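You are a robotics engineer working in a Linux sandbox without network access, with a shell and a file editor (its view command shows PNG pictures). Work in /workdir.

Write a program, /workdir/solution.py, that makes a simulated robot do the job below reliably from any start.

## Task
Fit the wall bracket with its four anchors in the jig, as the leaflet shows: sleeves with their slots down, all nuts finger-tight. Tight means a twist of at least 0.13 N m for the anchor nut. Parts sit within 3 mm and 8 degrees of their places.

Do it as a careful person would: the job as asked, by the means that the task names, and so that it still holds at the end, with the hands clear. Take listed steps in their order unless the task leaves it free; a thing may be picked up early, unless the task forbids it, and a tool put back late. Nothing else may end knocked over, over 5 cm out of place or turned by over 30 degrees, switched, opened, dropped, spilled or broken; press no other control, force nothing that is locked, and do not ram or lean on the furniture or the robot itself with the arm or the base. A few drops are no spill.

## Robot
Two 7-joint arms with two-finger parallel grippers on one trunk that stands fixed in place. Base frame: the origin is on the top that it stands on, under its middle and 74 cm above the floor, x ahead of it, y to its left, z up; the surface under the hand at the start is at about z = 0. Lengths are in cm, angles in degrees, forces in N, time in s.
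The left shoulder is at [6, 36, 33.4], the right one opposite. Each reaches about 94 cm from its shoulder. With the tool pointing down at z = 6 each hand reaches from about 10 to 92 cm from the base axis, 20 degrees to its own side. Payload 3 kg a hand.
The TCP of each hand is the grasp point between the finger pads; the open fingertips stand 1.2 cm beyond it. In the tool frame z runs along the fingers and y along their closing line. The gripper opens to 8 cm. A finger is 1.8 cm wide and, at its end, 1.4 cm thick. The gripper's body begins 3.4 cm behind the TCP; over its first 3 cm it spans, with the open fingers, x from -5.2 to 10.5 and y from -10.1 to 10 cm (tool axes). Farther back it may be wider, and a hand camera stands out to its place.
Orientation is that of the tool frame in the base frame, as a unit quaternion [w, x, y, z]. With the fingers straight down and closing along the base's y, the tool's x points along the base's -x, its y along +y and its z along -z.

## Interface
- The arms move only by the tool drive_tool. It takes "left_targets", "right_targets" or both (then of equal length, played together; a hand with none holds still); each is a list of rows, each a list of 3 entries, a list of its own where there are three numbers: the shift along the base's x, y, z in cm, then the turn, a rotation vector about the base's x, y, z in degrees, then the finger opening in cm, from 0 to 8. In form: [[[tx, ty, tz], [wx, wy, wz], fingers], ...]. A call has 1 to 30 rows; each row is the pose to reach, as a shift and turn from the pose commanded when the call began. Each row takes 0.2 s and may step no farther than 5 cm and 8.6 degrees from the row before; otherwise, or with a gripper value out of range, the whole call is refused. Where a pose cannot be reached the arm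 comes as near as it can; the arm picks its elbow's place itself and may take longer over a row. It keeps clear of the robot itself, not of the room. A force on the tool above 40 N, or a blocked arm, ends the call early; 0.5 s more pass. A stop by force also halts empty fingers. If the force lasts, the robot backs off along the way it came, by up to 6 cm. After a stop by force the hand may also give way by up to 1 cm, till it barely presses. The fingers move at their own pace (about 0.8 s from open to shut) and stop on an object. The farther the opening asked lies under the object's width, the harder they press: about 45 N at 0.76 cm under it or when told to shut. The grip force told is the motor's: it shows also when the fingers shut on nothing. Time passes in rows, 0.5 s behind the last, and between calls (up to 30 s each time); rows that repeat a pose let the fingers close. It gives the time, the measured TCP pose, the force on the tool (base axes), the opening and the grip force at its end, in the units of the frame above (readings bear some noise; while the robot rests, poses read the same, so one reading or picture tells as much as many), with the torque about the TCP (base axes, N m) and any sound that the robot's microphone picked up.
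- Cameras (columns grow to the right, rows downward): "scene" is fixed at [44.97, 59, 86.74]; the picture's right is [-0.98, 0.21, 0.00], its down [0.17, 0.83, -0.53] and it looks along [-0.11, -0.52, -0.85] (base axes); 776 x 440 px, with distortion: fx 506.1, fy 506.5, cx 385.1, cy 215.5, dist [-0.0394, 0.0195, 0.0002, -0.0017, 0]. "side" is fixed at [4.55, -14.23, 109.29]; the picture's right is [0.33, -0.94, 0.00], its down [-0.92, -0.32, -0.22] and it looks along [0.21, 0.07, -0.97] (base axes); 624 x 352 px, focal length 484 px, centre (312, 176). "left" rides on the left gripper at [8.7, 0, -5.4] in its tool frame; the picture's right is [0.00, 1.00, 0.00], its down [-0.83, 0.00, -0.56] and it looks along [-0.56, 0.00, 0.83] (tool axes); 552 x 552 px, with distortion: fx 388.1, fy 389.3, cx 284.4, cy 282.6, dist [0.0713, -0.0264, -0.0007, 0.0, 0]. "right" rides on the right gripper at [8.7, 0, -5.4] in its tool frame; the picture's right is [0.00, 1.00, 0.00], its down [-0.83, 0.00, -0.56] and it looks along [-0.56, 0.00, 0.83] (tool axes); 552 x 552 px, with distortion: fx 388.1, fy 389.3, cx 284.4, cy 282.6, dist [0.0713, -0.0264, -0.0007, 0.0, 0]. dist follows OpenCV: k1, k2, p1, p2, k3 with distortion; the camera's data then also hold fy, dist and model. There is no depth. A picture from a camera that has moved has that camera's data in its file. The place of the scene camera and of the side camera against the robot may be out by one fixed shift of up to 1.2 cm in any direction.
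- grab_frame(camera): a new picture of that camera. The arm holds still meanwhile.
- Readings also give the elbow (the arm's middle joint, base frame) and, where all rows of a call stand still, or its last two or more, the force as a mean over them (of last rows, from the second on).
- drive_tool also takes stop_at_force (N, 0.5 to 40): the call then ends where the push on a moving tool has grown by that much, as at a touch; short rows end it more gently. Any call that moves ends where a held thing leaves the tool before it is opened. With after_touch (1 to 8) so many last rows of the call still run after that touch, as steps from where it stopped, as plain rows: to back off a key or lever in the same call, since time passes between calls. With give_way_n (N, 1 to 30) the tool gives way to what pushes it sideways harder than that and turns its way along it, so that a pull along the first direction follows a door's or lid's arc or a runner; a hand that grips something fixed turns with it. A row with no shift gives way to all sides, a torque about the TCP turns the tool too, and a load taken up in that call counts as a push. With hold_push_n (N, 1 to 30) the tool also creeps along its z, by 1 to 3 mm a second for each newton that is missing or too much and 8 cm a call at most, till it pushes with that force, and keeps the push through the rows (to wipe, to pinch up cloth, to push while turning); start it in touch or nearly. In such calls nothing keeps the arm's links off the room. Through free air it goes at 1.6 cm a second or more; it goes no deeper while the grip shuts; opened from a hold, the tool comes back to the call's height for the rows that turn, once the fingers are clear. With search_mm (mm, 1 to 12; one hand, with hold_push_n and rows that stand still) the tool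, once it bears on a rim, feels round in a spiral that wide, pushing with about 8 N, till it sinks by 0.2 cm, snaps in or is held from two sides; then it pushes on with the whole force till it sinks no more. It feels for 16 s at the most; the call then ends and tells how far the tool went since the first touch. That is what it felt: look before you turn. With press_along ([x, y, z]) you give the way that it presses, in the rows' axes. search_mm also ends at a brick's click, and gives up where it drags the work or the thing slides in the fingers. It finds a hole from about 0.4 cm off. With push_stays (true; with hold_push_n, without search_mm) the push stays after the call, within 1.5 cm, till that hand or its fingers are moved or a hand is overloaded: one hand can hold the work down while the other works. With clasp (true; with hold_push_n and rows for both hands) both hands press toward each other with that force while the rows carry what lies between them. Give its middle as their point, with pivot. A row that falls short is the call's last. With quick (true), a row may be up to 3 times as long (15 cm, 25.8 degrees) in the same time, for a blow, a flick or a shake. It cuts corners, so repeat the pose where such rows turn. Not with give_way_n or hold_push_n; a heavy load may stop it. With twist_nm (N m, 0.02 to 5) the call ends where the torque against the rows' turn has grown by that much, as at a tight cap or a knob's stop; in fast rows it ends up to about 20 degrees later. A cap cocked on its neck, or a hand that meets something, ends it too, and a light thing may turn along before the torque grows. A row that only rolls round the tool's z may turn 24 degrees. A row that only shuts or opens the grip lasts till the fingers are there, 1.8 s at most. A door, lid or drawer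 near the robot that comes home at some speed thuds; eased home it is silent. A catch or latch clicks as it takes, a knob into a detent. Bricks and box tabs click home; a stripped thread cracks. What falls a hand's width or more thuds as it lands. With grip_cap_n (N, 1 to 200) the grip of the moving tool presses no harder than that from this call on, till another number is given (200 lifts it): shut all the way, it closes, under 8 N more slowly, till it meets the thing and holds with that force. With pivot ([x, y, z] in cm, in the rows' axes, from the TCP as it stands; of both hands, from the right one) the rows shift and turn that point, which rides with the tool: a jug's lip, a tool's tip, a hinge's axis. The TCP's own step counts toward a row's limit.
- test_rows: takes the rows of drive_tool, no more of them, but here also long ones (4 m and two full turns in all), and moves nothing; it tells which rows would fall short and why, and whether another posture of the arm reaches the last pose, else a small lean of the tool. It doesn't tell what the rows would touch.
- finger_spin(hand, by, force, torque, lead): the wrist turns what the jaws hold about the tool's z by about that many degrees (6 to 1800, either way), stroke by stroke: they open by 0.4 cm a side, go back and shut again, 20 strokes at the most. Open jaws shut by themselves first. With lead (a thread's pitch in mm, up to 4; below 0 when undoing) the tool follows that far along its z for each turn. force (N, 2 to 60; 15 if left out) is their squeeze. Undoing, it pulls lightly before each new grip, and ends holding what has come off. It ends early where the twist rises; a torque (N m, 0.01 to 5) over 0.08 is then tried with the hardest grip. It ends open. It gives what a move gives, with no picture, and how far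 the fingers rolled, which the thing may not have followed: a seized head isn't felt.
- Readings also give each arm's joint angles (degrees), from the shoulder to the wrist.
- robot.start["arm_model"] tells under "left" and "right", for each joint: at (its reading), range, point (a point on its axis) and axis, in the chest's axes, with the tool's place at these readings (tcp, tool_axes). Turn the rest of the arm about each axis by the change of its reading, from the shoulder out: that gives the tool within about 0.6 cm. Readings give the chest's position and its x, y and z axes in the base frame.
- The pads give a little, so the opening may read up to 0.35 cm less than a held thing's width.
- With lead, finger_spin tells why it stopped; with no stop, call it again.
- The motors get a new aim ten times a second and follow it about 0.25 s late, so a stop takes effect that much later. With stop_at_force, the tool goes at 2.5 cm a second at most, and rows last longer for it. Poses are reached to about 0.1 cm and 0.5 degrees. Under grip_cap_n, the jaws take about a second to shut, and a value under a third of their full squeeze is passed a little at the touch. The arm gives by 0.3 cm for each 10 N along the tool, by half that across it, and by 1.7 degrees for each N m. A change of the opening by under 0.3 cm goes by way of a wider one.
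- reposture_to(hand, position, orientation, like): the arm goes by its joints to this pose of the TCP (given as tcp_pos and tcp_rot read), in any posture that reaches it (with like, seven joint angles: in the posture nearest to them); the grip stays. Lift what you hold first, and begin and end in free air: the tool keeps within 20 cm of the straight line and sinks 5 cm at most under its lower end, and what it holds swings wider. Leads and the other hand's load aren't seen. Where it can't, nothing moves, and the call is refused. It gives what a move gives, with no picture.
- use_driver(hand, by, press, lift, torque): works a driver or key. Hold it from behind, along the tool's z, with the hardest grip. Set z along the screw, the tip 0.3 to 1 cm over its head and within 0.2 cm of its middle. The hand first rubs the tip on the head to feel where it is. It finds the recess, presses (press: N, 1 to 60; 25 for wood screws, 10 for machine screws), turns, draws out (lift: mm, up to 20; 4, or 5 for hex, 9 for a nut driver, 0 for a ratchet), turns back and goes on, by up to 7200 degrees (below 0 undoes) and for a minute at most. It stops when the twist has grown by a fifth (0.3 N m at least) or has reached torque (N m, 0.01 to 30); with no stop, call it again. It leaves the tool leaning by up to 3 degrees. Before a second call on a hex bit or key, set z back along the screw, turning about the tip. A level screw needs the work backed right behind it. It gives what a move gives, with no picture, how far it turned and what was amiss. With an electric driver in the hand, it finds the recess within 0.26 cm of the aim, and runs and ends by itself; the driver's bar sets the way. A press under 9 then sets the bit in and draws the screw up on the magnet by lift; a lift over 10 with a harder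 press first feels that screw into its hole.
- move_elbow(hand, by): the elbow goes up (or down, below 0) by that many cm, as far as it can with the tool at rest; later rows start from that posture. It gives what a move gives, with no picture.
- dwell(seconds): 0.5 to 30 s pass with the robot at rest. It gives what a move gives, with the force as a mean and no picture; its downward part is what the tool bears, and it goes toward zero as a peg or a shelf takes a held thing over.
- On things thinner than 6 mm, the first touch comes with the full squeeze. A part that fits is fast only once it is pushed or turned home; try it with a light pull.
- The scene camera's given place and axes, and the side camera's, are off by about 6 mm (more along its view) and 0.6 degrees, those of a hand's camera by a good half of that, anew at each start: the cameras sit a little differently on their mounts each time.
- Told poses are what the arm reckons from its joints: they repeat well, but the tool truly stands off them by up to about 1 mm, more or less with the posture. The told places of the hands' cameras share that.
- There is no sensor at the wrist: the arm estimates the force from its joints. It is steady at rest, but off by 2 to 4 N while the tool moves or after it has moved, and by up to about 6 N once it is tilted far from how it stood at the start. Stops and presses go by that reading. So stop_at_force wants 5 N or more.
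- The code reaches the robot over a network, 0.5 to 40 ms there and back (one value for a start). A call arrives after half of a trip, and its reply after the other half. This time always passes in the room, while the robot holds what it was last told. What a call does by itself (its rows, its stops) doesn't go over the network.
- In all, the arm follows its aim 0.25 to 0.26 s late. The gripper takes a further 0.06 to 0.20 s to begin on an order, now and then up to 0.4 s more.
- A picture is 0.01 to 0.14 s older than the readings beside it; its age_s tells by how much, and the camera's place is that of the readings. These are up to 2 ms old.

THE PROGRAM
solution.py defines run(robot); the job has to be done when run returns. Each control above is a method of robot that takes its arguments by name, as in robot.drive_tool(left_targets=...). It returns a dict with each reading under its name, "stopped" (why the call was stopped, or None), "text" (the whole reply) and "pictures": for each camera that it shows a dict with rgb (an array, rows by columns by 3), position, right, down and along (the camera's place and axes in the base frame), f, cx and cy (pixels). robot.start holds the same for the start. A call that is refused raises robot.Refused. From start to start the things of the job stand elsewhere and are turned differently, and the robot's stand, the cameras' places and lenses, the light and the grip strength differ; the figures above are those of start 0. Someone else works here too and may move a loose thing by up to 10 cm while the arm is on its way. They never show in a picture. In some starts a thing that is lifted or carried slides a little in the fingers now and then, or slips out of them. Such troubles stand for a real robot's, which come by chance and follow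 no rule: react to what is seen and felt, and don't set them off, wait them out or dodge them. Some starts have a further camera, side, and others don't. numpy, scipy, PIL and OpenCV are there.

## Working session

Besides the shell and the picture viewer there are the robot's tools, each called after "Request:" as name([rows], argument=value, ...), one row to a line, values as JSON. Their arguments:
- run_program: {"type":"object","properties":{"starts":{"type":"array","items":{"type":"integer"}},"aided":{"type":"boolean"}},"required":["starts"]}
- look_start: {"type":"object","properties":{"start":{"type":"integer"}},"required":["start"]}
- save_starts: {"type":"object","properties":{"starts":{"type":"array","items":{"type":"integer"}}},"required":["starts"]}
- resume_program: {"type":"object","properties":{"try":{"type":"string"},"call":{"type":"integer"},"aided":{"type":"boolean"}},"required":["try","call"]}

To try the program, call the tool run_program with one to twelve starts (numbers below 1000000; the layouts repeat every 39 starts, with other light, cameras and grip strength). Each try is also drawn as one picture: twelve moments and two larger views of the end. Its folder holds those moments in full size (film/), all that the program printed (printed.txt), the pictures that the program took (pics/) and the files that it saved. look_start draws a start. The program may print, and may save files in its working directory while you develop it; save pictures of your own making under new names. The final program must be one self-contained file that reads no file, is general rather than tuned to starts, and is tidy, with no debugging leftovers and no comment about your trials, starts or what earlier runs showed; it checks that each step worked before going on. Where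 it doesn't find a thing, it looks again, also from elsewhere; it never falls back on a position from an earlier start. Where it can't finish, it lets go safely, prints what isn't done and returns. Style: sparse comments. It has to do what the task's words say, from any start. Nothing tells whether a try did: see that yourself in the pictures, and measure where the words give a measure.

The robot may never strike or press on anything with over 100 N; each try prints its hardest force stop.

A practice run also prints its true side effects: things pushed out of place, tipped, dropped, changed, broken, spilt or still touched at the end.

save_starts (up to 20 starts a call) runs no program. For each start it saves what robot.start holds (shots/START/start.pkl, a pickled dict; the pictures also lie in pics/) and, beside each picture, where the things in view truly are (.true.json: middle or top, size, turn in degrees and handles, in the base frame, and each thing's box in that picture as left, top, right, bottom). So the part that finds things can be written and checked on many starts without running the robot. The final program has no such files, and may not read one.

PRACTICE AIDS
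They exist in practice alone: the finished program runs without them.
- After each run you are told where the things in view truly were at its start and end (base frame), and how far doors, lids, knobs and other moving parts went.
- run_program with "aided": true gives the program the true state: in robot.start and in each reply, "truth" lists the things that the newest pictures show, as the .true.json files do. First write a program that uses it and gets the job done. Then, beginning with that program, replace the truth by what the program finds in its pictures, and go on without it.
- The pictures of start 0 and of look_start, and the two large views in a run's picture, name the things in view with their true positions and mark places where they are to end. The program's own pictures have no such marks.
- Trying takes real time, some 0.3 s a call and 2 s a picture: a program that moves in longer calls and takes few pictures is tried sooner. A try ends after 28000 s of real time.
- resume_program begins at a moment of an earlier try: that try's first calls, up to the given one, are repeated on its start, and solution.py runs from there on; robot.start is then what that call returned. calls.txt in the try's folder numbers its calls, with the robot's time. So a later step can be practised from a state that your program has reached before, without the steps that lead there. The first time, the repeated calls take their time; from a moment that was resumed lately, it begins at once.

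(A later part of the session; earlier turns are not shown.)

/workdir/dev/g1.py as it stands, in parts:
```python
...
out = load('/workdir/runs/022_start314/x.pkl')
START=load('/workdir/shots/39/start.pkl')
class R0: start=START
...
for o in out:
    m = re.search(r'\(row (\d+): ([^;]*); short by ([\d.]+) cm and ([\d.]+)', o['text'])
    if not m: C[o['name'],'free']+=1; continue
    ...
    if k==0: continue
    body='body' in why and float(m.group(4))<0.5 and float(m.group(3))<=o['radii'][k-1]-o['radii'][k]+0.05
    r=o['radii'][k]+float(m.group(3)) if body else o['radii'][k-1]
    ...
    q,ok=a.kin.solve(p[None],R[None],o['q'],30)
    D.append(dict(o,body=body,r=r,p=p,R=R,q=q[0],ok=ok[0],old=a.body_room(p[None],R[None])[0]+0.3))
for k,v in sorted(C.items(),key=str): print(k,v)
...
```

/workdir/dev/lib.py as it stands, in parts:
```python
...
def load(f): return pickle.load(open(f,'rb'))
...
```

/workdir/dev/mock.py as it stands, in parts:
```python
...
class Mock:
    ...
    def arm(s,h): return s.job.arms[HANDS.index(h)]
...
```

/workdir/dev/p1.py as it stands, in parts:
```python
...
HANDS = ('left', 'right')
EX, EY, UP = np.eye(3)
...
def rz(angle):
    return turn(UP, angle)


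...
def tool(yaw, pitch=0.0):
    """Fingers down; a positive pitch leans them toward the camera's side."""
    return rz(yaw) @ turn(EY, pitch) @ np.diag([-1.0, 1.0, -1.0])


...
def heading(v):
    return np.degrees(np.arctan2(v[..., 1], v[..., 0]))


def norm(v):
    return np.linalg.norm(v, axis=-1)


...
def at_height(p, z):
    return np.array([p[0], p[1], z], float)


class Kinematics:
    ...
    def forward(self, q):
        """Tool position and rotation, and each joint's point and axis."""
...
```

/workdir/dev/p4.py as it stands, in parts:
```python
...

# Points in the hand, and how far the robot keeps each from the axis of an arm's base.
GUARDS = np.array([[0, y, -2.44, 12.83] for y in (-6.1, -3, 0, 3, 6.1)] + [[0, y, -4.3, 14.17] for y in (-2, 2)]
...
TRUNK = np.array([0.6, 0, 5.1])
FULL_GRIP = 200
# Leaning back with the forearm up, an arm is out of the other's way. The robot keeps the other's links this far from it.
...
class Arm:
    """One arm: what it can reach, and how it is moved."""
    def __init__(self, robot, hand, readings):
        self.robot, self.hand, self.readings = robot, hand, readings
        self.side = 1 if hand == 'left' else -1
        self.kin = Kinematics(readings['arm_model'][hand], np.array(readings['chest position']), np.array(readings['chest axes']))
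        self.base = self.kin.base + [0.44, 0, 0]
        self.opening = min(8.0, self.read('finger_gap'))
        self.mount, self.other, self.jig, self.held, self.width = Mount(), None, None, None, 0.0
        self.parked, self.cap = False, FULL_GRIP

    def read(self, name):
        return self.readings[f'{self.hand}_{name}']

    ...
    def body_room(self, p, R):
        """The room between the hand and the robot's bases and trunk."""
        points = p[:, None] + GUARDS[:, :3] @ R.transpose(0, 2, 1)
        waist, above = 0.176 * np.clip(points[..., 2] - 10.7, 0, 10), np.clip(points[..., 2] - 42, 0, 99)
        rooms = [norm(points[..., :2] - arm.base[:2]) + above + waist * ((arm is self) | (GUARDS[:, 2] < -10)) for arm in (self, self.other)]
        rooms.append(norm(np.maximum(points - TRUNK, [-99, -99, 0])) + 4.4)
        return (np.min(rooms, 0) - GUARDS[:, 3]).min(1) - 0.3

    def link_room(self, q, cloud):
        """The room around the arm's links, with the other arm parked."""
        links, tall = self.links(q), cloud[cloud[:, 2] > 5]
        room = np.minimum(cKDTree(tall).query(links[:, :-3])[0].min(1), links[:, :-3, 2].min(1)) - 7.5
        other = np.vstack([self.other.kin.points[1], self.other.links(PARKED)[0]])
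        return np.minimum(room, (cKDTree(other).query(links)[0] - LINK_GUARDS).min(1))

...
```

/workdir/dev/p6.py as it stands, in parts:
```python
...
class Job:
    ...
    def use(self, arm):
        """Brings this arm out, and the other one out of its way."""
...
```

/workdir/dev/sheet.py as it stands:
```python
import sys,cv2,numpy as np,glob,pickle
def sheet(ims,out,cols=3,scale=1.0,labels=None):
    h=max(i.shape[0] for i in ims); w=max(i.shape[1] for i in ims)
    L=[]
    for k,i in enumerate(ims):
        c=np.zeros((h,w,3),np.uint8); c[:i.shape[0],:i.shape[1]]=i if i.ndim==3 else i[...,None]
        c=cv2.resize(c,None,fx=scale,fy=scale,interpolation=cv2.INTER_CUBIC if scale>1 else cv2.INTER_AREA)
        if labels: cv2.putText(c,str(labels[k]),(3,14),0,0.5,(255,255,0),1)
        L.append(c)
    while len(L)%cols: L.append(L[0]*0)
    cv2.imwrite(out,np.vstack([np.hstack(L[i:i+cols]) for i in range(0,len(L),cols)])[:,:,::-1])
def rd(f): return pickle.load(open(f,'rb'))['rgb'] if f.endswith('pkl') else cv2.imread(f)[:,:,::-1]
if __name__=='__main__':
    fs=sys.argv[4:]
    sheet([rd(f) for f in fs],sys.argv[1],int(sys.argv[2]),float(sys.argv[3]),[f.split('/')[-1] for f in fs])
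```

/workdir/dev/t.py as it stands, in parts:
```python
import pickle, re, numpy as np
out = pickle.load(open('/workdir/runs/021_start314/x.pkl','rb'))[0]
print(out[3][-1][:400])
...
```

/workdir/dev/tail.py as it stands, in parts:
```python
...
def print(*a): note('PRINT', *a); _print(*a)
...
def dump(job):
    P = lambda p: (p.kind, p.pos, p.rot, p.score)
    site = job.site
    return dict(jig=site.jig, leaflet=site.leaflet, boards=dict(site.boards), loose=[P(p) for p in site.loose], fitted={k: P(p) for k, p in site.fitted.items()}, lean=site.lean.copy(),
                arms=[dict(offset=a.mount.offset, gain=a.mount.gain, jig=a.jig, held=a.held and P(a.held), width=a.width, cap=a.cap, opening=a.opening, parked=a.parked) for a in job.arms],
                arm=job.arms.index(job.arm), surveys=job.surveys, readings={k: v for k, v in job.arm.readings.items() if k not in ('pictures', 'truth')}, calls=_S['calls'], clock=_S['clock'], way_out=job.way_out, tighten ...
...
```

```bash
cd /workdir/dev; cat > g2.py <<'EOF'
from lib import *
from scipy.optimize import least_squares
D=[d for d in load('g.pkl') if d['ok']]
START=load('/workdir/shots/39/start.pkl')
class R0: start=START
arms=[Arm(R0,h,dict(START)) for h in HANDS]; arms[0].other,arms[1].other=arms[1],arms[0]
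P=np.array([d['p'] for d in D]); R=np.array([d['R'] for d in D]); G=np.array([d['gap'] for d in D]); B=np.array([d['body'] for d in D]); N=np.array([d['name'] for d in D]); H=np.array([d['hand'] for d in D])
PT=np.array([arms[HANDS.index(d['hand'])].kin.forward(d['q'])[2][0] for d in D]); 
print(PT[0], P[0])
def seg(p,a,b):
    s=np.clip((p-a)@(b-a)/((b-a)@(b-a)),0,1); return norm(p-a-s[...,None]*(b-a))
X0=dict(fz=0,fh=1.5,fg=0.5,fr=2.2,hx=0,hz=-6,hh=6.1,hr=4.5,cx=8,cz=-6,cr=3,dx=-1,dz=-6,dr=3,wz0=-12,wz1=-17,wr=6.5,wx=0,er=7,ar=6.5,
 ax=6.4,ay=0.7,az=0,bx=6.4,by=0.7,bz=8,l1=-2,l1x=0,t0x=0.6,t0z=0,t1x=.6,t1z=5,tr=-4,ty=0)
K=list(X0)
def rooms(x):
    v=dict(zip(K,x)); n=len(P)
    loc=[np.c_[np.zeros(n),s*(v['fh']+v['fg']*G),np.full(n,v['fz'])] for s in np.linspace(-1,1,5)]; r=[v['fr']]*5; nm=['f']*5
    for s in np.linspace(-1,1,9): loc.append(np.tile([v['hx'],s*v['hh'],v['hz']],(n,1))); r.append(v['hr']); nm.append('h')
    loc.append(np.tile([v['cx'],0,v['cz']],(n,1))); r.append(v['cr']); nm.append('c')
    loc.append(np.tile([v['dx'],0,v['dz']],(n,1))); r.append(v['dr']); nm.append('d')
    for s in np.linspace(v['wz0'],v['wz1'],3): loc.append(np.tile([v['wx'],0,s],(n,1))); r.append(v['wr']); nm.append('w')
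    pts=P[:,None]+np.einsum('nij,knj->nki',R,np.array(loc))
    pts=np.concatenate([pts,PT[:,4:5]]+[(PT[:,4]+(PT[:,3]-PT[:,4])*k)[:,None] for k in (.2,.4)],1); r+=[v['er'],v['ar'],v['ar']]; nm+=['e','a','a']
    out=[]
    for y in (36,-36):
        out.append(seg(pts,np.array([v['ax'],y+v['ay'],v['az']]),np.array([v['bx'],y+v['by'],v['bz']]))-9.3)
        out.append(seg(pts,np.array([6+v['l1x'],y,15.]),np.array([6+v['l1x'],y,33.]))-9.3-v['l1']+np.where((H==('left' if y>0 else 'right')),0,99)[:,None])
    out.append(seg(pts,np.array([v['t0x'],v['ty'],v['t0z']]),np.array([v['t1x'],v['ty'],v['t1z']]))-9.3-v['tr'])
    return np.array(out).transpose(1,0,2)-np.array(r), nm
def res(x):
    m=rooms(x)[0].reshape(len(P),-1).min(1); return np.r_[np.where(B,m,np.minimum(m,0)*2),0.02*(x-np.array(list(X0.values())))]
best=None; rng=np.random.default_rng(0)
for t in range(4):
    x0=np.array(list(X0.values()),float)+rng.normal(0,.6,len(K))*(t>0)
    s=least_squares(res,x0,loss='cauchy',f_scale=.5,max_nfev=40); s=least_squares(res,s.x,loss='cauchy',f_scale=.2,max_nfev=40); print(s.cost)
    if best is None or s.cost<best.cost: best=s
x=best.x; print({k:round(v,2) for k,v in zip(K,x)})
ro,nm=rooms(x); f=ro.reshape(len(P),-1); m=f.min(1); w=f.argmin(1); lab=np.array(['%d%s'%(k//len(nm),nm[k%len(nm)]) for k in w])
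for name in ('own','other','trunk'):
    print(name,np.percentile(m[B&(N==name)],[0,5,25,50,75,95,100]), 'free', np.percentile(m[~B&(N==name)],[0,1,5]))
for l in np.unique(lab[B]): k=B&(lab==l); print(l,k.sum(),np.percentile(m[k],[0,10,50,90,100]))
pickle.dump((x,m,lab),open('g2.pkl','wb'))
for i in np.nonzero(B&(np.abs(m)>1))[0][:60]:
    d=D[i]; print(d['hand'],d['name'],'b%.0f y%.0f p%.0f z%.1f r%.1f'%(d['bearing'],d['yaw'],d['pitch'],d['z'],d['r']),lab[i],round(m[i],1),d['q'].round(0))
EOF
time python3 g2.py
```

```text
[[ 6.   36.01 33.39]
 [ 6.   36.01 33.39]
 [ 9.39 19.71 60.25]
 [16.87 17.21 57.79]
 [25.83 31.77 22.44]
 [25.83 31.77 22.44]
 [24.51 39.94 11.32]] [27.88 40.83  1.95]
40.39107914712115
41.45841932572025
41.525425788784496
41.51772805364885
{'fz': np.float64(-0.17), 'fh': np.float64(0.87), 'fg': np.float64(0.46), 'fr': np.float64(2.86), 'hx': np.float64(0.09), 'hz': np.float64(-5.62), 'hh': np.float64(7.83), 'hr': np.float64(3.74), 'cx': np.float64(9.27), 'cz': np.float64(-6.92), 'cr': np.float64(2.78), 'dx': np.float64(-1.0), 'dz': np.float64(-6.0), 'dr': np.float64(3.0), 'wz0': np.float64(-6.0), 'wz1': np.float64(-20.58), 'wr': np.float64(5.67), 'wx': np.float64(-0.94), 'er': np.float64(7.0), 'ar': np.float64(15.03), 'ax': np.float64(4.94), 'ay': np.float64(-0.29), 'az': np.float64(0.18), 'bx': np.float64(6.02), 'by': np.float64(-0.01), 'bz': np.float64(10.36), 'l1': np.float64(-4.89), 'l1x': np.float64(-0.03), 't0x': np.float64(1.86), 't0z': np.float64(4.22), 't1x': np.float64(-0.59), 't1z': np.float64(9.37), 'tr': np.float64(-7.02), 'ty': np.float64(-0.15)}
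own [-2.63 -0.91 -0.24  0.01  0.11  0.43  1.14] free [-1.56 -1.37 -0.87]
other [-1.   -0.3   0.05  0.29  0.65  1.63 11.84] free [-1.68 -0.76 -0.28]
trunk [-1.19 -0.69 -0.03  0.39  2.62  6.76 11.67] free [-1.23 -0.95 -0.62]
0a 6 [-2.63 -2.02  0.    0.72  0.97]
0c 57 [-0.81 -0.28  0.21  0.69  3.21]
0f 61 [-1.   -0.52  0.07  0.75  1.22]
0h 152 [-0.7  -0.24  0.24  0.95 11.51]
0w 21 [-0.68 -0.29 -0.03  0.29  1.01]
1a 165 [-1.29 -0.33  0.05  4.43 11.67]
2a 7 [-1.72 -1.    0.15  3.88  8.85]
2c 50 [-1.06 -0.27  0.25  0.69  1.15]
2f 42 [-1.4  -0.45  0.11  0.72  1.13]
2h 124 [-0.99 -0.57  0.23  1.28  3.24]
2w 27 [-0.28 -0.06  0.21  1.06  3.81]
3a 127 [-1.48 -0.33  0.03  0.73 11.84]
3f 2 [-0.01  0.01  0.09  0.17  0.2 ]
4a 2 [4.74 4.79 4.99 5.18 5.23]
4c 35 [-0.66 -0.4   0.03  0.82  2.  ]
4f 69 [-1.16 -0.18  0.16  2.34  7.3 ]
4h 60 [-0.86 -0.66  0.26  3.45  9.22]
4w 20 [-1.19 -0.89  0.71  3.67  4.28]
left own b22 y32 p-21 z1.3 r19.6 1a -1.2 [-92. -46. 134. 171. 152.  23. -51.]
left own b-65 y-63 p-20 z1.7 r21.3 0a -1.4 [ 130.  -51. -133.  170. -118.   25.  -15.]
left own b2 y-23 p-20 z1.4 r20.6 1a -1.1 [  72.  -44. -131.  171. -152.   26.   65.]
left own b-55 y26 p-21 z1.7 r21.1 1a -1.1 [-18. -46. 131. 171. 151.  26. -60.]
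left own b-65 y61 p-23 z1.3 r21.6 0a -2.6 [  3. -56. 135. 169. 122.  26.  14.]
left own b-65 y61 p-21 z2.7 r21.1 1a -1.2 [ -3. -46. 133. 171. 122.  19.   5.]
left own b17 y32 p-22 z1.4 r19.8 1a -1.3 [-86. -47. 134. 170. 152.  23. -48.]
left own b-73 y4 p5 z1.4 r21.9 1a 1.1 [-45. -21. 143. 168.  94.  15. -64.]
left other b46 y104 p25 z11.7 r20.7 2h 1.3 [ 73.  23.   3. 125. -56.  23. -84.]
left other b21 y-128 p6 z10.9 r18.4 2h 1.4 [ 70.  41.   7.  91. -10.  54. -26.]
left other b34 y-165 p8 z9.1 r16.8 2w 1.1 [ 73.  37.   6. 101. -14.  48. -43.]
left other b34 y-165 p8 z9.4 r16.8 2w 1.2 [ 72.  37.   6. 102. -14.  47. -44.]
left other b58 y-132 p46 z7.5 r23.9 2h 2.8 [71. 47.  5. 88. -2. 91.  3.]
left other b58 y-132 p34 z8.0 r22.0 2h 1.8 [72. 40.  6. 97. -2. 77.  4.]
left other b80 y-54 p1 z4.4 r27.8 4h 1.9 [ 87.  20.  -3. 146.   6.  14. 104.]
left other b41 y141 p4 z2.1 r17.6 2h 1.3 [ 68.  41.   9. 109. -20.  31. -85.]
left other b41 y141 p53 z10.2 r24.4 2w 3.8 [ 82.  32.   1. 116. -72.  58. -39.]
left other b60 y55 p-23 z2.8 r21.5 2h 1.2 [  72.   39.    5.  107.    2.   56. -169.]
left other b81 y24 p2 z10.0 r18.8 2c 1.2 [  83.   20.    3.  131.   -3.   27. -165.]
left other b19 y129 p55 z9.1 r23.4 2h 2.0 [124.  62. -61. 107. -73.  -3. -41.]
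left other b19 y129 p52 z10.0 r23.2 2h 2.1 [119.  55. -55. 109. -71.   1. -50.]
left other b21 y-168 p44 z2.7 r28.6 2w 1.0 [ 81.  57.  -6.  79. -40.  67. -47.]
left other b7 y-17 p11 z7.9 r18.3 2c 1.0 [73. 52.  0. 76. 12. 58. 56.]
left other b70 y-31 p23 z16.0 r12.8 2f 1.0 [ 79.  20.   5. 123.  37.  30.  91.]
left other b16 y140 p7 z1.6 r18.0 2h 1.3 [  71.   50.    5.   93.  -17.   33. -115.]
left other b16 y140 p32 z7.2 r21.5 2h 2.4 [ 88.  43. -16. 103. -43.  21. -88.]
left other b-14 y149 p59 z20.0 r26.9 2a 8.8 [104.  58. -48.  85. -38.  -1. -95.]
left other b40 y128 p33 z1.6 r22.6 2h 2.4 [ 85.  40. -10. 115. -66.  26. -54.]
left other b40 y128 p17 z4.8 r20.8 2h 1.4 [ 70.  36.   5. 115. -42.  27. -81.]
left other b40 y128 p48 z2.6 r23.4 2h 2.4 [ 85.  39.  -6. 115. -85.  41. -36.]
left other b-3 y133 p42 z2.4 r23.6 2h 3.2 [  97.   64.  -32.   91.  -17.   -6. -122.]
left other b-3 y133 p9 z1.8 r19.0 2h 1.1 [  75.   58.    0.   78.   -8.   36. -148.]
left other b49 y-47 p-25 z2.3 r20.4 2h 1.1 [ 95.  38. -15. 118. -34.  28. 116.]
left other b49 y-47 p20 z14.6 r13.6 2f 1.1 [ 73.  29.   5. 107.  22.  50.  64.]
left other b66 y122 p-25 z11.7 r15.9 2h 1.1 [  75.   26.    3.  118.   35.   44. -121.]
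left other b66 y122 p29 z2.7 r21.8 2h 1.3 [ 86.  32.  -1. 124. -51.  37. -42.]
left other b66 y122 p25 z5.0 r21.5 2h 1.0 [ 85.  29.  -1. 125. -45.  36. -49.]
left other b66 y122 p45 z2.3 r22.5 2h 1.2 [ 87.  36.   3. 120. -63.  54. -30.]
left other b55 y-117 p1 z9.4 r19.6 2h 1.0 [ 73.  26.   5. 122.  -4.  33.  19.]
left other b55 y-117 p42 z2.9 r22.6 2h 1.4 [68. 52.  6. 86.  3. 84. 10.]
left other b60 y77 p56 z5.7 r25.1 4w 2.0 [  67.   26.   14.  138. -131.   48.  -20.]
left other b84 y27 p16 z18.9 r25.0 1a 8.0 [  78.   -3.    7.  152.  -14.   17. -151.]
left other b84 y27 p2 z16.8 r28.9 1a 8.2 [  84.   -3.    2.  151.   -1.   29. -163.]
left trunk b-19 y127 p22 z24.3 r7.6 1a 1.0 [  74.  -29.   18.  169.    5.   18. -166.]
left trunk b-10 y23 p0 z17.9 r6.2 1a 4.4 [ 66. -15.  25. 161.  12.  34.  93.]
left trunk b-10 y23 p-2 z17.3 r6.3 1a 4.4 [ 64. -15.  27. 160.   8.  33.  97.]
left trunk b-49 y145 p4 z1.9 r8.0 4w -1.2 [  84.   23.    2.  151.  -22.    2. -156.]
left trunk b-49 y145 p6 z2.7 r7.9 4w -1.2 [  86.   22.    0.  152.  -22.    1. -155.]
left trunk b22 y166 p18 z16.3 r6.9 1a 2.4 [ 56. -21.  42. 165.  -6.  35. -71.]
left trunk b22 y166 p34 z24.1 r12.0 1a 2.6 [ 49. -42.  51. 165.  -2.  50. -81.]
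left trunk b22 y166 p30 z2.6 r14.4 4w 1.6 [-31. -30. 122. 163. -37.   7. -42.]
left trunk b22 y166 p27 z2.0 r13.4 4w 1.0 [-34. -29. 125. 163. -34.   5. -45.]
left trunk b22 y166 p28 z4.4 r13.2 4w 2.0 [-30. -22. 119. 164. -43.  12. -40.]
left trunk b-25 y16 p-19 z20.5 r11.0 1a 6.6 [ 61. -14.  28. 155. -22.  35.  97.]
left trunk b-25 y16 p3 z17.8 r8.8 1a 6.5 [ 69. -10.  18. 155.  11.  35.  68.]
left trunk b23 y23 p22 z10.0 r6.0 4f 1.3 [ 74.  -2.  23. 164.  90.  14.  55.]
left trunk b23 y23 p-11 z15.4 r10.0 1a 3.1 [ 33. -27.  62. 164.  24.  41. 116.]
left trunk b-2 y53 p-18 z9.2 r17.3 4h 6.7 [-27. -26. 111. 151.  20.  35. 116.]
left trunk b-2 y53 p1 z22.0 r7.8 1a 5.0 [ 46. -29.  44. 159.  29.  46. 116.]
left trunk b-2 y53 p-22 z1.7 r19.7 4a 4.7 [129.  35. -45. 146.  22.  26. 116.]
real	2m6.927s
user	2m8.837s
sys	0m17.686s
```

```bash
cd /workdir/dev; cat > g3.py <<'EOF'
from lib import *
import re
from scipy.optimize import least_squares
D=[d for d in load('g.pkl') if d['ok'] and abs(d['q'][2])<50 and abs(d['q'][4])<60 and d['q'][3]<163 and d['q'][5]>12 and d['name']!='trunk']
START=load('/workdir/shots/39/start.pkl')
class R0: start=START
arms=[Arm(R0,h,dict(START)) for h in HANDS]; arms[0].other,arms[1].other=arms[1],arms[0]
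for hand, own, b, yaw, pitch, z, radii, text in load('/workdir/runs/021_start314/x.pkl')[0]:
    m = re.search(r'\(row (\d+): ([^;]*); short by ([\d.]+) cm and ([\d.]+)', text)
    if m and int(m.group(1))>2 and 'body' in m.group(2) and float(m.group(3))<=0.85 and pitch>10 and z!=3:
        r=radii[int(m.group(1))-1]+float(m.group(3)); c=np.array([6.44,-36,0])
        if r<20 and not (own and z>8): D.append(dict(hand=hand,name='own' if own else 'other',bearing=b,yaw=yaw,pitch=pitch,z=z,r=r,gap=3.,body=True,p=at_height(c+r*rz(b)@EX,z),R=tool(b+yaw,pitch),q=np.zeros(7)))
P=np.array([d['p'] for d in D]); R=np.array([d['R'] for d in D]); G=np.array([d['gap'] for d in D]); B=np.array([d['body'] for d in D]); N=np.array([d['name'] for d in D]); H=np.array([d['hand'] for d in D])
S=np.where((H=='left')==(N=='own'),1,-1); print(len(D),B.sum())
def seg(p,a,b):
    s=np.clip(((p-a)*(b-a)).sum(-1)/((b-a)**2).sum(-1),0,1); return norm(p-a-s[...,None]*(b-a))
X0=dict(fz=0,fh=1,fg=0.5,fr=2.8,hz=-5.6,hh=7.5,hr=3.8,cx=9.2,cz=-6.5,cr=2.8,wz0=-12,wz1=-19,wr=6,
 ax=5,ay=0,az=0,bx=6,by=0,bz=10, ay2=0,by2=0)
K=list(X0)
def rooms(x):
    v=dict(zip(K,x)); n=len(P)
    loc=[np.c_[np.zeros(n),s*(v['fh']+v['fg']*G),np.full(n,v['fz'])] for s in np.linspace(-1,1,3)]; r=[v['fr']]*3; nm=['f']*3
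    for s in np.linspace(-1,1,5): loc.append(np.tile([0,s*v['hh'],v['hz']],(n,1))); r.append(v['hr']); nm.append('h')
    loc.append(np.tile([v['cx'],0,v['cz']],(n,1))); r.append(v['cr']); nm.append('c')
    for s in np.linspace(v['wz0'],v['wz1'],3): loc.append(np.tile([0,0,s],(n,1))); r.append(v['wr']); nm.append('w')
    pts=P[:,None]+np.einsum('nij,knj->nki',R,np.array(loc))
    a=np.c_[np.full(n,v['ax']),36*S+np.where(S>0,v['ay'],v['ay2']),np.full(n,v['az'])][:,None]; b=np.c_[np.full(n,v['bx']),36*S+np.where(S>0,v['by'],v['by2']),np.full(n,v['bz'])][:,None]
    return seg(pts,a,b)-9.3-np.array(r), nm, pts
def res(x):
    m=rooms(x)[0].min(1); return np.r_[np.where(B,m,np.minimum(m,0)*2),0.02*(x-np.array(list(X0.values())))]
s=least_squares(res,np.array(list(X0.values()),float),loss='cauchy',f_scale=.5,max_nfev=40); s=least_squares(res,s.x,loss='cauchy',f_scale=.2,max_nfev=40); print(s.cost)
x=s.x; print({k:round(float(v),2) for k,v in zip(K,x)})
ro,nm,pts=rooms(x); m=ro.min(1); w=ro.argmin(1); lab=np.array(nm)[w]
for name in ('own','other'): print(name,np.percentile(m[B&(N==name)],[0,5,25,50,75,95,100]), 'free', np.percentile(m[~B&(N==name)],[0,1,5]) if (~B&(N==name)).any() else '')
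for l in np.unique(lab[B]): k=B&(lab==l); print(l,k.sum(),np.percentile(m[k],[0,10,50,90,100]))
import matplotlib; matplotlib.use('Agg'); import matplotlib.pyplot as plt
c=pts[np.arange(len(P)),w]; be=heading(c-np.c_[np.full(len(P),6),36*S,0*S])
f,ax=plt.subplots(2,2,figsize=(13,8))
for i,s_ in enumerate((1,-1)):
  for l,col in zip('fhcw','rgbk'):
    k=B&(lab==l)&(S==s_); ax[i,0].plot(be[k],m[k],col+'.'); ax[i,1].plot(c[k,2],m[k],col+'.')
for a in ax.ravel(): a.set_ylim(-1.5,2); a.grid()
plt.tight_layout(); plt.savefig('v.png',dpi=80)
EOF
time python3 g3.py
```

```text
1040 517
14.490866459583344
{'fz': -0.25, 'fh': 0.05, 'fg': 0.75, 'fr': 2.05, 'hz': -5.12, 'hh': 7.82, 'hr': 2.96, 'cx': 9.21, 'cz': -6.59, 'cr': 2.12, 'wz0': -5.78, 'wz1': -20.92, 'wr': 5.65, 'ax': 5.95, 'ay': -0.99, 'az': -0.04, 'bx': 6.64, 'by': -0.64, 'bz': 10.5, 'ay2': 0.65, 'by2': 0.71}
own [-0.84 -0.52 -0.15  0.03  0.11  0.27  7.51] free [-1.32 -1.31 -1.28]
other [-1.41 -0.24 -0.03  0.13  0.39  1.39 13.68] free [-1.21 -0.68 -0.24]
c 159 [-0.47 -0.18  0.05  0.4  13.68]
f 70 [-1.41 -0.5   0.04  0.71  1.48]
h 230 [-0.91 -0.12  0.13  1.15 12.3 ]
w 58 [-0.82 -0.15  0.2   1.12  5.53]Traceback (most recent call last):
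  File "/workdir/dev/g3.py", line 36, in <module>
    import matplotlib; matplotlib.use('Agg'); import matplotlib.pyplot as plt
    ^^^^^^^^^^^^^^^^^
ModuleNotFoundError: No module named 'matplotlib'

real	0m3.008s
user	0m5.015s
sys	0m0.096s
```

```bash
cd /workdir/dev; sed -i "s/body='body' in why and/body='would meet' in why and/; s/D.append(dict(o,body=body,/D.append(dict(o,why=why,body=body,/" g1.py; python3 g1.py | tail -3; cat > g3.py <<'EOF'
from lib import *
import re
from scipy.optimize import least_squares
D=[d for d in load('g.pkl') if d['ok'] and abs(d['q'][2])<50 and abs(d['q'][4])<75 and d['q'][3]<163 and d['q'][5]>12]
START=load('/workdir/shots/39/start.pkl')
class R0: start=START
arms=[Arm(R0,h,dict(START)) for h in HANDS]; arms[0].other,arms[1].other=arms[1],arms[0]
for hand, own, b, yaw, pitch, z, radii, text in load('/workdir/runs/021_start314/x.pkl')[0]:
    m = re.search(r'\(row (\d+): ([^;]*); short by ([\d.]+) cm and ([\d.]+)', text)
    if m and int(m.group(1))>2 and 'body' in m.group(2) and float(m.group(3))<=0.85 and pitch>10 and z!=3:
        r=radii[int(m.group(1))-1]+float(m.group(3)); c=np.array([6.44,-36,0])
        if r<20 and not (own and z>8): D.append(dict(hand=hand,why='body',name='own' if own else 'other',bearing=b,yaw=yaw,pitch=pitch,z=z,r=r,gap=3.,body=True,p=at_height(c+r*rz(b)@EX,z),R=tool(b+yaw,pitch),q=np.zeros(7)))
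for d in D:
    a=arms[HANDS.index(d['hand'])]
    d['link']=a.link_room(d['q'][None],np.array([[500,500,50.]]))[0] if d['q'].any() else 9
D=[d for d in D if d['link']>0.5 or d['name']!='other']
P=np.array([d['p'] for d in D]); R=np.array([d['R'] for d in D]); G=np.array([d['gap'] for d in D]); B=np.array([d['body'] for d in D]); N=np.array([d['name'] for d in D]); H=np.array([d['hand'] for d in D]); W=np.array(['other arm' in d['why'] for d in D])
S=np.where(H=='left',1,-1); print(len(D),B.sum(),(B&W).sum())
def seg(p,a,b):
    s=np.clip(((p-a)*(b-a)).sum(-1)/((b-a)**2).sum(-1),0,1); return norm(p-a-s[...,None]*(b-a))
X0=dict(fz=0,fh=0,fg=0.7,fr=2,hz=-5.1,hh=7.8,hr=3,cx=9.2,cz=-6.5,cr=2.1,wz0=-6,wz1=-20,wr=5.6,ax=6.3,ay=35.3,bz=10.5,oz=18,orr=9,ox=6,tx=0.6,tz=5,tr=5)
K=list(X0)
def rooms(x):
    v=dict(zip(K,x)); n=len(P)
    loc=[np.c_[np.zeros(n),s*(v['fh']+v['fg']*G),np.full(n,v['fz'])] for s in np.linspace(-1,1,3)]; r=[v['fr']]*3; nm=['f']*3
    for s in np.linspace(-1,1,5): loc.append(np.tile([0,s*v['hh'],v['hz']],(n,1))); r.append(v['hr']); nm.append('h')
    loc.append(np.tile([v['cx'],0,v['cz']],(n,1))); r.append(v['cr']); nm.append('c')
    for s in np.linspace(v['wz0'],v['wz1'],4): loc.append(np.tile([0,0,s],(n,1))); r.append(v['wr']); nm.append('w')
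    pts=P[:,None]+np.einsum('nij,knj->nki',R,np.array(loc)); o=np.ones(n)
    col=lambda x,y,z0,z1,r: seg(pts,np.c_[x*o,y*o,z0*o][:,None],np.c_[x*o,y*o,z1*o][:,None])-r
    out=[col(v['ax'],S*v['ay'],-5,v['bz'],9.3),col(v['ax'],-S*v['ay'],-5,v['bz'],9.3),col(v['ox'],-S*36,v['oz'],34,v['orr']),col(v['tx'],0,-5,v['tz'],v['tr'])]
    return np.stack(out,1)-np.array(r), nm, pts
def res(x):
    ro=rooms(x)[0].min(2); m=ro.min(1); own=np.where(W,ro[:,2],ro[:,[0,1,3]].min(1))
    return np.r_[np.where(B,own,0),np.minimum(m,0)*1.5,0.02*(x-np.array(list(X0.values())))]
s=least_squares(res,np.array(list(X0.values()),float),loss='cauchy',f_scale=.5,max_nfev=40); s=least_squares(res,s.x,loss='cauchy',f_scale=.25,max_nfev=40); print(s.cost)
x=s.x; print({k:round(float(v),2) for k,v in zip(K,x)})
ro,nm,pts=rooms(x); f=ro.reshape(len(P),-1); m=f.min(1); w=f.argmin(1); lab=np.array(['%d%s'%(k//len(nm),nm[k%len(nm)]) for k in w])
for name in ('own','other','trunk'): print(name,np.percentile(m[B&(N==name)],[0,5,25,50,75,95,100]), 'free', np.percentile(m[~B&(N==name)],[0,1,5]) if (~B&(N==name)).any() else '')
for l in np.unique(lab[B]): k=B&(lab==l); print(l,k.sum(),np.percentile(m[k],[0,10,50,90,100]))
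for i in np.nonzero(B&(np.abs(m)>1.2))[0][::4][:30]:
    d=D[i]; print(d['hand'],d['name'],W[i],'b%.0f y%.0f p%.0f z%.1f r%.1f g%.1f'%(d['bearing'],d['yaw'],d['pitch'],d['z'],d['r'],d['gap']),lab[i],round(m[i],1),d['q'].round(0))
EOF
time python3 g3.py
```

```text
own 537 [-3.04 -1.88 -0.27  0.97  2.15  7.73 11.4 ]
other 805 [-4.99 -2.87 -1.12  0.54  1.81  4.19  9.73]
trunk 235 [-3.82 -3.15 -1.72 -0.4   3.05 11.83 15.14]
1038 855 243
69.18063834163911
{'fz': -1.21, 'fh': 0.33, 'fg': 0.4, 'fr': 2.72, 'hz': -5.32, 'hh': 7.82, 'hr': 2.92, 'cx': 9.21, 'cz': -6.74, 'cr': 2.08, 'wz0': -5.66, 'wz1': -19.83, 'wr': 5.54, 'ax': 6.55, 'ay': 35.29, 'bz': 11.14, 'oz': 7.72, 'orr': 9.06, 'ox': 3.5, 'tx': 0.07, 'tz': 5.07, 'tr': 4.33}
own [-0.91 -0.52 -0.02  0.06  0.17  0.33  0.94] free [-1.2  -1.2  -1.17]
other [-2.36 -0.47  0.04  0.29  1.09  5.08 10.15] free [-1.39 -1.24 -0.49]
trunk [-1.01 -0.69  0.06  0.92  4.7  12.94 14.38] free [-0.75 -0.63 -0.16]
0c 45 [-0.24 -0.11  0.11  0.3   0.54]
0f 14 [-0.91 -0.76 -0.24  0.25  0.34]
0h 23 [-0.05 -0.01  0.03  0.12  0.17]
1c 133 [-1.25 -0.11  0.16  1.27  8.48]
1f 62 [-1.17 -0.13  0.27  0.84  1.39]
1h 246 [-1.   -0.1   0.23  1.4   6.25]
1w 56 [-0.83 -0.2   0.33  2.74  5.61]
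2c 60 [-2.36 -1.35  0.85  5.5   9.17]
2f 2 [-0.3  -0.25 -0.02  0.21  0.27]
2h 92 [-1.63 -0.46  2.1   5.39 12.32]
2w 20 [-0.24  2.03  4.84  9.32 14.31]
3c 4 [-0.04  0.1   0.58  7.64 10.6 ]
3f 38 [-0.56 -0.06  0.93 10.71 14.38]
3h 35 [-0.99 -0.18  0.59  4.98  6.52]
3w 25 [-1.01 -0.47  0.94 12.96 14.25]
left other True b16 y12 p20 z17.6 r12.8 g4.6 2c -1.6 [73. 34.  3. 96. 23. 48. 89.]
left other True b-2 y-150 p-11 z17.6 r15.2 g1.8 2w 4.5 [ 63.  44.  17.  80.  -1.  55. -76.]
left other False b80 y-54 p1 z4.4 r27.8 g1.8 3h 1.9 [ 87.  20.  -3. 146.   6.  14. 104.]
left other True b62 y159 p15 z9.4 r23.5 g3.3 2w 5.4 [ 80.  23.  -0. 126. -20.  41. -43.]
left other True b60 y55 p8 z21.7 r21.0 g2.6 2h 4.7 [  71.    6.    7.  132.   -5.   34. -162.]
left other True b44 y67 p-20 z23.1 r19.2 g1.8 2h 1.4 [  67.   27.   11.   93.   -2.   79. -171.]
left other True b7 y-17 p-5 z10.2 r22.0 g1.8 1c 2.2 [78. 47. -7. 83.  1. 48. 63.]
left other True b90 y41 p-25 z12.5 r24.6 g2.6 2w 5.5 [  98.   18.  -13.  127.   21.   59. -160.]
left other False b82 y-45 p20 z11.8 r13.6 g3.3 2c -1.5 [ 87.  23.  -1. 125.  40.  27.  88.]
left other True b77 y-69 p-12 z25.9 r23.9 g2.6 2h 5.5 [ 71.  -4.  15. 135. -14.  51. 103.]
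left other False b26 y-140 p48 z2.3 r28.0 g3.3 1w 4.9 [ 77.  72.  -2.  50. -26.  98. -32.]
left other True b17 y-31 p2 z25.4 r17.2 g1.8 2c 1.7 [78. 30. -3. 88.  4. 63. 59.]
left other True b15 y4 p-15 z20.8 r21.0 g1.8 2c 2.1 [ 87.  35. -13.  88.  -9.  59. 100.]
left other True b40 y128 p22 z8.5 r20.8 g1.8 1h 1.4 [ 71.  31.   5. 117. -47.  31. -77.]
left other False b-3 y133 p9 z1.8 r19.0 g2.6 1h 1.5 [  75.   58.    0.   78.   -8.   36. -148.]
left other True b39 y-57 p20 z19.5 r14.2 g3.3 2h 1.3 [70. 30.  6. 95. 15. 66. 50.]
left other True b66 y122 p27 z9.4 r22.5 g1.8 1h 2.1 [ 82.  22.   2. 128. -46.  41. -49.]
left other True b55 y-61 p-11 z24.4 r18.3 g2.6 2h 1.7 [ 76.  10.   6. 120. -16.  48.  86.]
left other True b60 y77 p13 z20.5 r21.1 g3.3 2h 3.2 [  72.    7.    7.  134.  -17.   30. -130.]
left other True b84 y27 p1 z24.2 r20.7 g2.6 2c 3.6 [  85.    1.    2.  132.   -0.   46. -162.]
left other True b84 y27 p-14 z18.0 r22.6 g2.6 2c 4.4 [  87.   11.   -2.  127.    5.   56. -167.]
left trunk False b-25 y16 p3 z17.8 r8.8 g4.6 3f 9.6 [ 69. -10.  18. 155.  11.  35.  68.]
left trunk False b23 y-102 p9 z24.5 r7.5 g4.6 3f 14.4 [ 67. -28.  20. 157.  12.  59.  -1.]
left trunk False b-4 y-139 p37 z25.0 r12.0 g4.6 2w 14.3 [ 70. -10.  22. 143. -25.  73. -38.]
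left trunk False b-0 y-149 p58 z2.3 r21.5 g2.6 3w 4.0 [ 65.  34.  19. 133. -66.  74. -10.]
left trunk False b-2 y44 p-12 z1.7 r16.3 g4.6 3h 4.5 [114.  25. -31. 152.  11.  14. 116.]
left trunk False b10 y-157 p55 z21.4 r17.6 g1.8 3w 14.2 [ 52.  -4.  39. 147. -42.  77. -32.]
left trunk False b19 y43 p-13 z2.0 r16.8 g2.6 3h 5.1 [127.  24. -40. 160.  34.  16. 116.]
left trunk False b-17 y69 p6 z10.4 r11.0 g2.6 3h 4.8 [113.   3. -28. 159.  22.  15. 116.]
right other True b-23 y-5 p35 z17.1 r10.4 g1.8 2c -1.7 [ 65.  33.  12. 100.  40.  46.  75.]
real	0m5.750s
user	0m9.846s
sys	0m0.128s
```

```bash
cd /workdir/dev; cp p?.py bak/; python3 - <<'EOF'
s=open('p4.py').read()
old=s[s.index("# Points in the hand, and how far"):s.index("FULL_GRIP = 200")]
new='''# Points in the hand, and how far the robot keeps each from the axis of an arm's foot and of the column above it.
GUARDS = np.array([[0, y, -0.25, 11.35, 9.5] for y in (-2.4, 0, 2.4)] + [[0, y, -5.1, 12.25, 10.4] for y in np.linspace(-7.8, 7.8, 5)]
                  + [[0, 0, z, 14.95, 14.95] for z in (-6, -11, -16, -21)] + [[9.2, 0, -6.6, 11.4, 9.0]])
FOOT, COLUMN, TRUNK = 10.5, 42.0, np.array([0.3, 0, 5.1])
'''
s=s.replace(old,new)
s=s.replace("self.base = self.kin.base + [0.44, 0, 0]","self.base = self.kin.base + [0.5, -0.7 * self.side, 0]")
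old=s[s.index("        waist, above = 0.176"):s.index("    def link_room")]
new='''        posts = [(at_height(arm.base, top), GUARDS[:, k]) for arm in (self, self.other) for top, k in ((FOOT, 3), (COLUMN, 4))]
        rooms = [norm(np.maximum(points - top, [-999, -999, 0])) - guard for top, guard in posts + [(TRUNK, GUARDS[:, 3] - 4.8)]]
        return np.min(rooms, (0, 2)) - 0.15

'''
s=s.replace(old,new)
open('p4.py','w').write(s)
EOF
cat > t.py <<'EOF'
from lib import *
import re
START=load('/workdir/shots/39/start.pkl')
class R0: start=START
arms=[Arm(R0,h,dict(START)) for h in HANDS]; arms[0].other,arms[1].other=arms[1],arms[0]
D=[d for d in load('g.pkl') if d['ok'] and abs(d['q'][2])<60 and abs(d['q'][4])<115 and d['q'][3]<168]
for d in D:
    a=arms[HANDS.index(d['hand'])]; d['link']=a.link_room(d['q'][None],np.array([[500,500,50.]]))[0]; d['new']=a.body_room(d['p'][None],d['R'][None])[0]
for name in ('own','other','trunk'):
  for zr in ((0,4),(4,12),(12,30)):
    E=[d for d in D if d['name']==name and zr[0]<d['z']<=zr[1]]
    b=[d for d in E if d['body']]
    print(name,zr,len(b),'old',np.percentile([min(d['old']-.3,d['link']) for d in b],[0,10,50,90,100]).round(1),'new',np.percentile([min(d['new'],d['link']) for d in b],[0,10,50,90,100]).round(1))
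# poses taken in runs
import glob
bad=[]
for f in glob.glob('/workdir/runs/0[12][08]_*/log.txt'):
    for l in open(f,errors='ignore'):
        m=re.match(r'  call (left|right) drive_tool \S+ \[[^]]*\] \S+ \S+ \[[^]]*\] \[([^]]*)\]',l)
        if m: bad.append((m.group(1),np.array(m.group(2).split(),float)))
for a in arms:
    q=np.array([x for h,x in bad if h==a.hand]); p,R=a.kin.forward(q)[:2]; r=a.body_room(p,R); print(len(q),np.sort(r)[[0,5,20,50,100,200]])
EOF
python3 t.py; cat mm.sh; grep -n "body_room\|GUARDS\|\.base" mock.py | head
```

```text
own (0, 4) 45 old [-3.3 -2.3 -0.9  1.   1.3] new [-1.4 -1.1 -0.3 -0.   0.6]
own (4, 12) 16 old [-2.7 -1.5 -0.3  0.5  0.6] new [-0.7 -0.3 -0.1  0.3  0.4]
own (12, 30) 1 old [-0.6 -0.6 -0.6 -0.6 -0.6] new [0.1 0.1 0.1 0.1 0.1]
other (0, 4) 253 old [-2.7 -1.7  0.5  2.   3.9] new [-3.9 -1.3 -0.   1.   3.5]
other (4, 12) 244 old [-2.9 -1.9  0.2  2.   3.4] new [-3.4 -1.5  0.1  1.2  3.4]
other (12, 30) 291 old [-5.3 -3.6 -1.2  3.1  9.4] new [-5.  -2.5 -0.6  4.2  9.4]
trunk (0, 4) 106 old [-4.1 -3.3 -1.6  0.5  5.9] new [-2.4 -1.5 -0.5  2.2  6. ]
trunk (4, 12) 48 old [-3.8 -3.  -1.1  1.3  6.4] new [-2.  -1.1 -0.   2.6  4.5]
trunk (12, 30) 36 old [ 1.6  2.9  7.9 12.7 14.8] new [ 1.9  4.   8.6 12.9 16.1]
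5751 [-0.07 -0.02  0.3   0.96  1.3   1.81]
8563 [-0.17 -0.06  0.37  0.83  1.26  1.94]
#!/bin/bash
L=("$@"); n=${#L[@]}; h=$(( (n+1)/2 ))
(timeout 280 python3 -u mock.py ${L[@]:0:$h} > m1.txt 2>&1 &  timeout 280 python3 -u mock.py ${L[@]:$h} > m2.txt 2>&1; wait); cat m1.txt m2.txt | sed 's/cost \([0-9.]*\).*/c\1/; s/ s0\...>/>/' | grep -v "pitch 0 c[01]\|pitch -\?[12]0 c[01]" | cut -c1-150 | awk '/=====/{n=0} !/MOCK/ || n++<2' | grep "${G:-.}"
```

```bash
cd /workdir/dev; cat mock.py | head -90; R=1 G="ok\|FAIL\|Error\|MOCK\|Trying\|pitch [345]" ./mm.sh 2 19 | uniq -c
```

```text
from lib import *
import lib
START=load('/workdir/shots/39/start.pkl')
class Mock:
    class Refused(Exception): pass
    def __init__(s):
        s.start=dict(START); s.r={k:v for k,v in START.items() if k.startswith(HANDS)}; s.t=0; s.job=None; s.n=0
    def arm(s,h): return s.job.arms[HANDS.index(h)]
    def put(s,h,p,R,q):
        s.r[h+'_tcp_pos']=list(p); s.r[h+'_tcp_rot']=list(np.roll(Rotation.from_matrix(R).as_quat(),1)); s.r[h+'_joint angles']=list(q)
    def reply(s,**k): s.n+=1; return dict(s.r,clock=round(s.t,1),stopped=None,text='',**k)
    def drive_tool(s,**kw):
        h='left' if 'left_targets' in kw else 'right'; rows=kw[h+'_targets']; a=s.arm(h); p0,R0=a.pose(); q=a.joints(); assert 1<=len(rows)<=30,len(rows)
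        pp,pR=p0,R0
        for sh,w,g in rows:
            p,R=p0+sh,turn(w,1)@R0
            if kw.get('stop_at_force')==6: p[2]=max(p[2],lowest(R,2))
            assert norm(p-pp)<=5 and (norm(rotvec(R@pR.T))<=8.6 or norm(R[:,2]-pR[:,2])<.01),(norm(p-pp),norm(rotvec(R@pR.T))); pp,pR=p,R
            qq,ok=a.kin.solve(p[None],R[None],q,14,0); q=qq[0]
            if not ok[0]: print('   MOCK unreachable',p,q)
        s.t+=.2*len(rows)+.5; s.put(h,p,R,q)
        s.r[h+'_finger_gap']=g if g>0 else (s.width if a.held is None else a.width)
        if g==0 and a.cap<200: s.r[h+'_finger_gap']=2.1 if len(rows)>1 and p[2]<10.95 else 1.88
        return dict(s.reply(),stopped='touch' if kw.get('stop_at_force') in (6,7) else None)
    def reposture_to(s,hand,position,orientation,like):
        s.t+=1+np.abs(s.arm(hand).joints()-like).max()/50
        s.R=getattr(s,'R',0)+1; s.put(hand,position,Rotation.from_quat(np.roll(orientation,-1)).as_matrix(),like); return s.reply()
    def move_elbow(s,**k): return s.reply()
    def test_rows(s,**k): return dict(text='every row is in reach')
def simulate(d,verbose=False):
    m=Mock(); job=m.job=Job(m); site=job.site
    site.jig,site.leaflet=d['jig'],d['leaflet']; site.boards.update(d['boards']); site.loose=[Part(*p) for p in d['loose']]
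    for a in job.arms:
        a.jig=site.jig; job.arm=a; job.park()
    job.survey=lambda known=():None; job.surveys=1
    if not os.environ.get('R'): job.recover=getattr(Job,'stop',lambda s:(_ for _ in ()).throw(KeyError)).__get__(job)
    ap=job.approach
    def approach(grip): m.width=grip.width; return ap(grip)
    job.approach=approach
    t=time.time()
    try: job.assemble(); job.leave(); res='ok'
    except (Trouble,KeyError) as e: res='FAIL '+str(e)
    return res,'sim %.0f calls %d swings %d cpu %.0f'%(m.t,m.n,m.R,time.time()-t)
Arm.look=lambda s:None
lib.Tracer=lambda *a:None
lib.slot_side=lambda *a:1
lib.recognise=lambda tr,part:Part(part.kind,part.pos,part.rot,.9)
Job.check_load=lambda s:type('V',(),dict(tcp=s.arm.pose()[0],rot=s.arm.pose()[1]))
Job.watch_tips=lambda s,t:None
Job.confirm=lambda s,k,c:s.site.seat(k,c)
Job.inspect=lambda s:[]
def _note(*a):
    if str(a[0]).startswith(('pick','set aside','  travel')) or os.environ.get('V'): print(*a)
lib.note=_note
if __name__=='__main__':
    D=load('sites.pkl')
    for k in (map(int,sys.argv[1:]) if sys.argv[1:] else D):
        print('=====',k); print(k,*simulate(D[k]))
      1 pick right <nut [ 17.19 -29.39   0.45] y15 t0> yaw 75 pitch 44 c9.53
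      1 set aside nut [ 38.92 -20.47   1.99] pitch 44
      1 2 ok sim 812 calls 532 swings 59 cpu 8
      1 pick right <washer [ 24.02 -47.2    2.06] y0 t0> yaw -80 pitch 40 c4.79
      1 Trying again: a washer cannot be brought to its place as it is held
      1 set aside washer [ 30.05 -54.64   1.58] pitch 40
      1 pick right <washer [ 23.68 -42.21   2.04] y0 t0> yaw -88 pitch 40 c5.25
      1 19 ok sim 901 calls 587 swings 75 cpu 16
```

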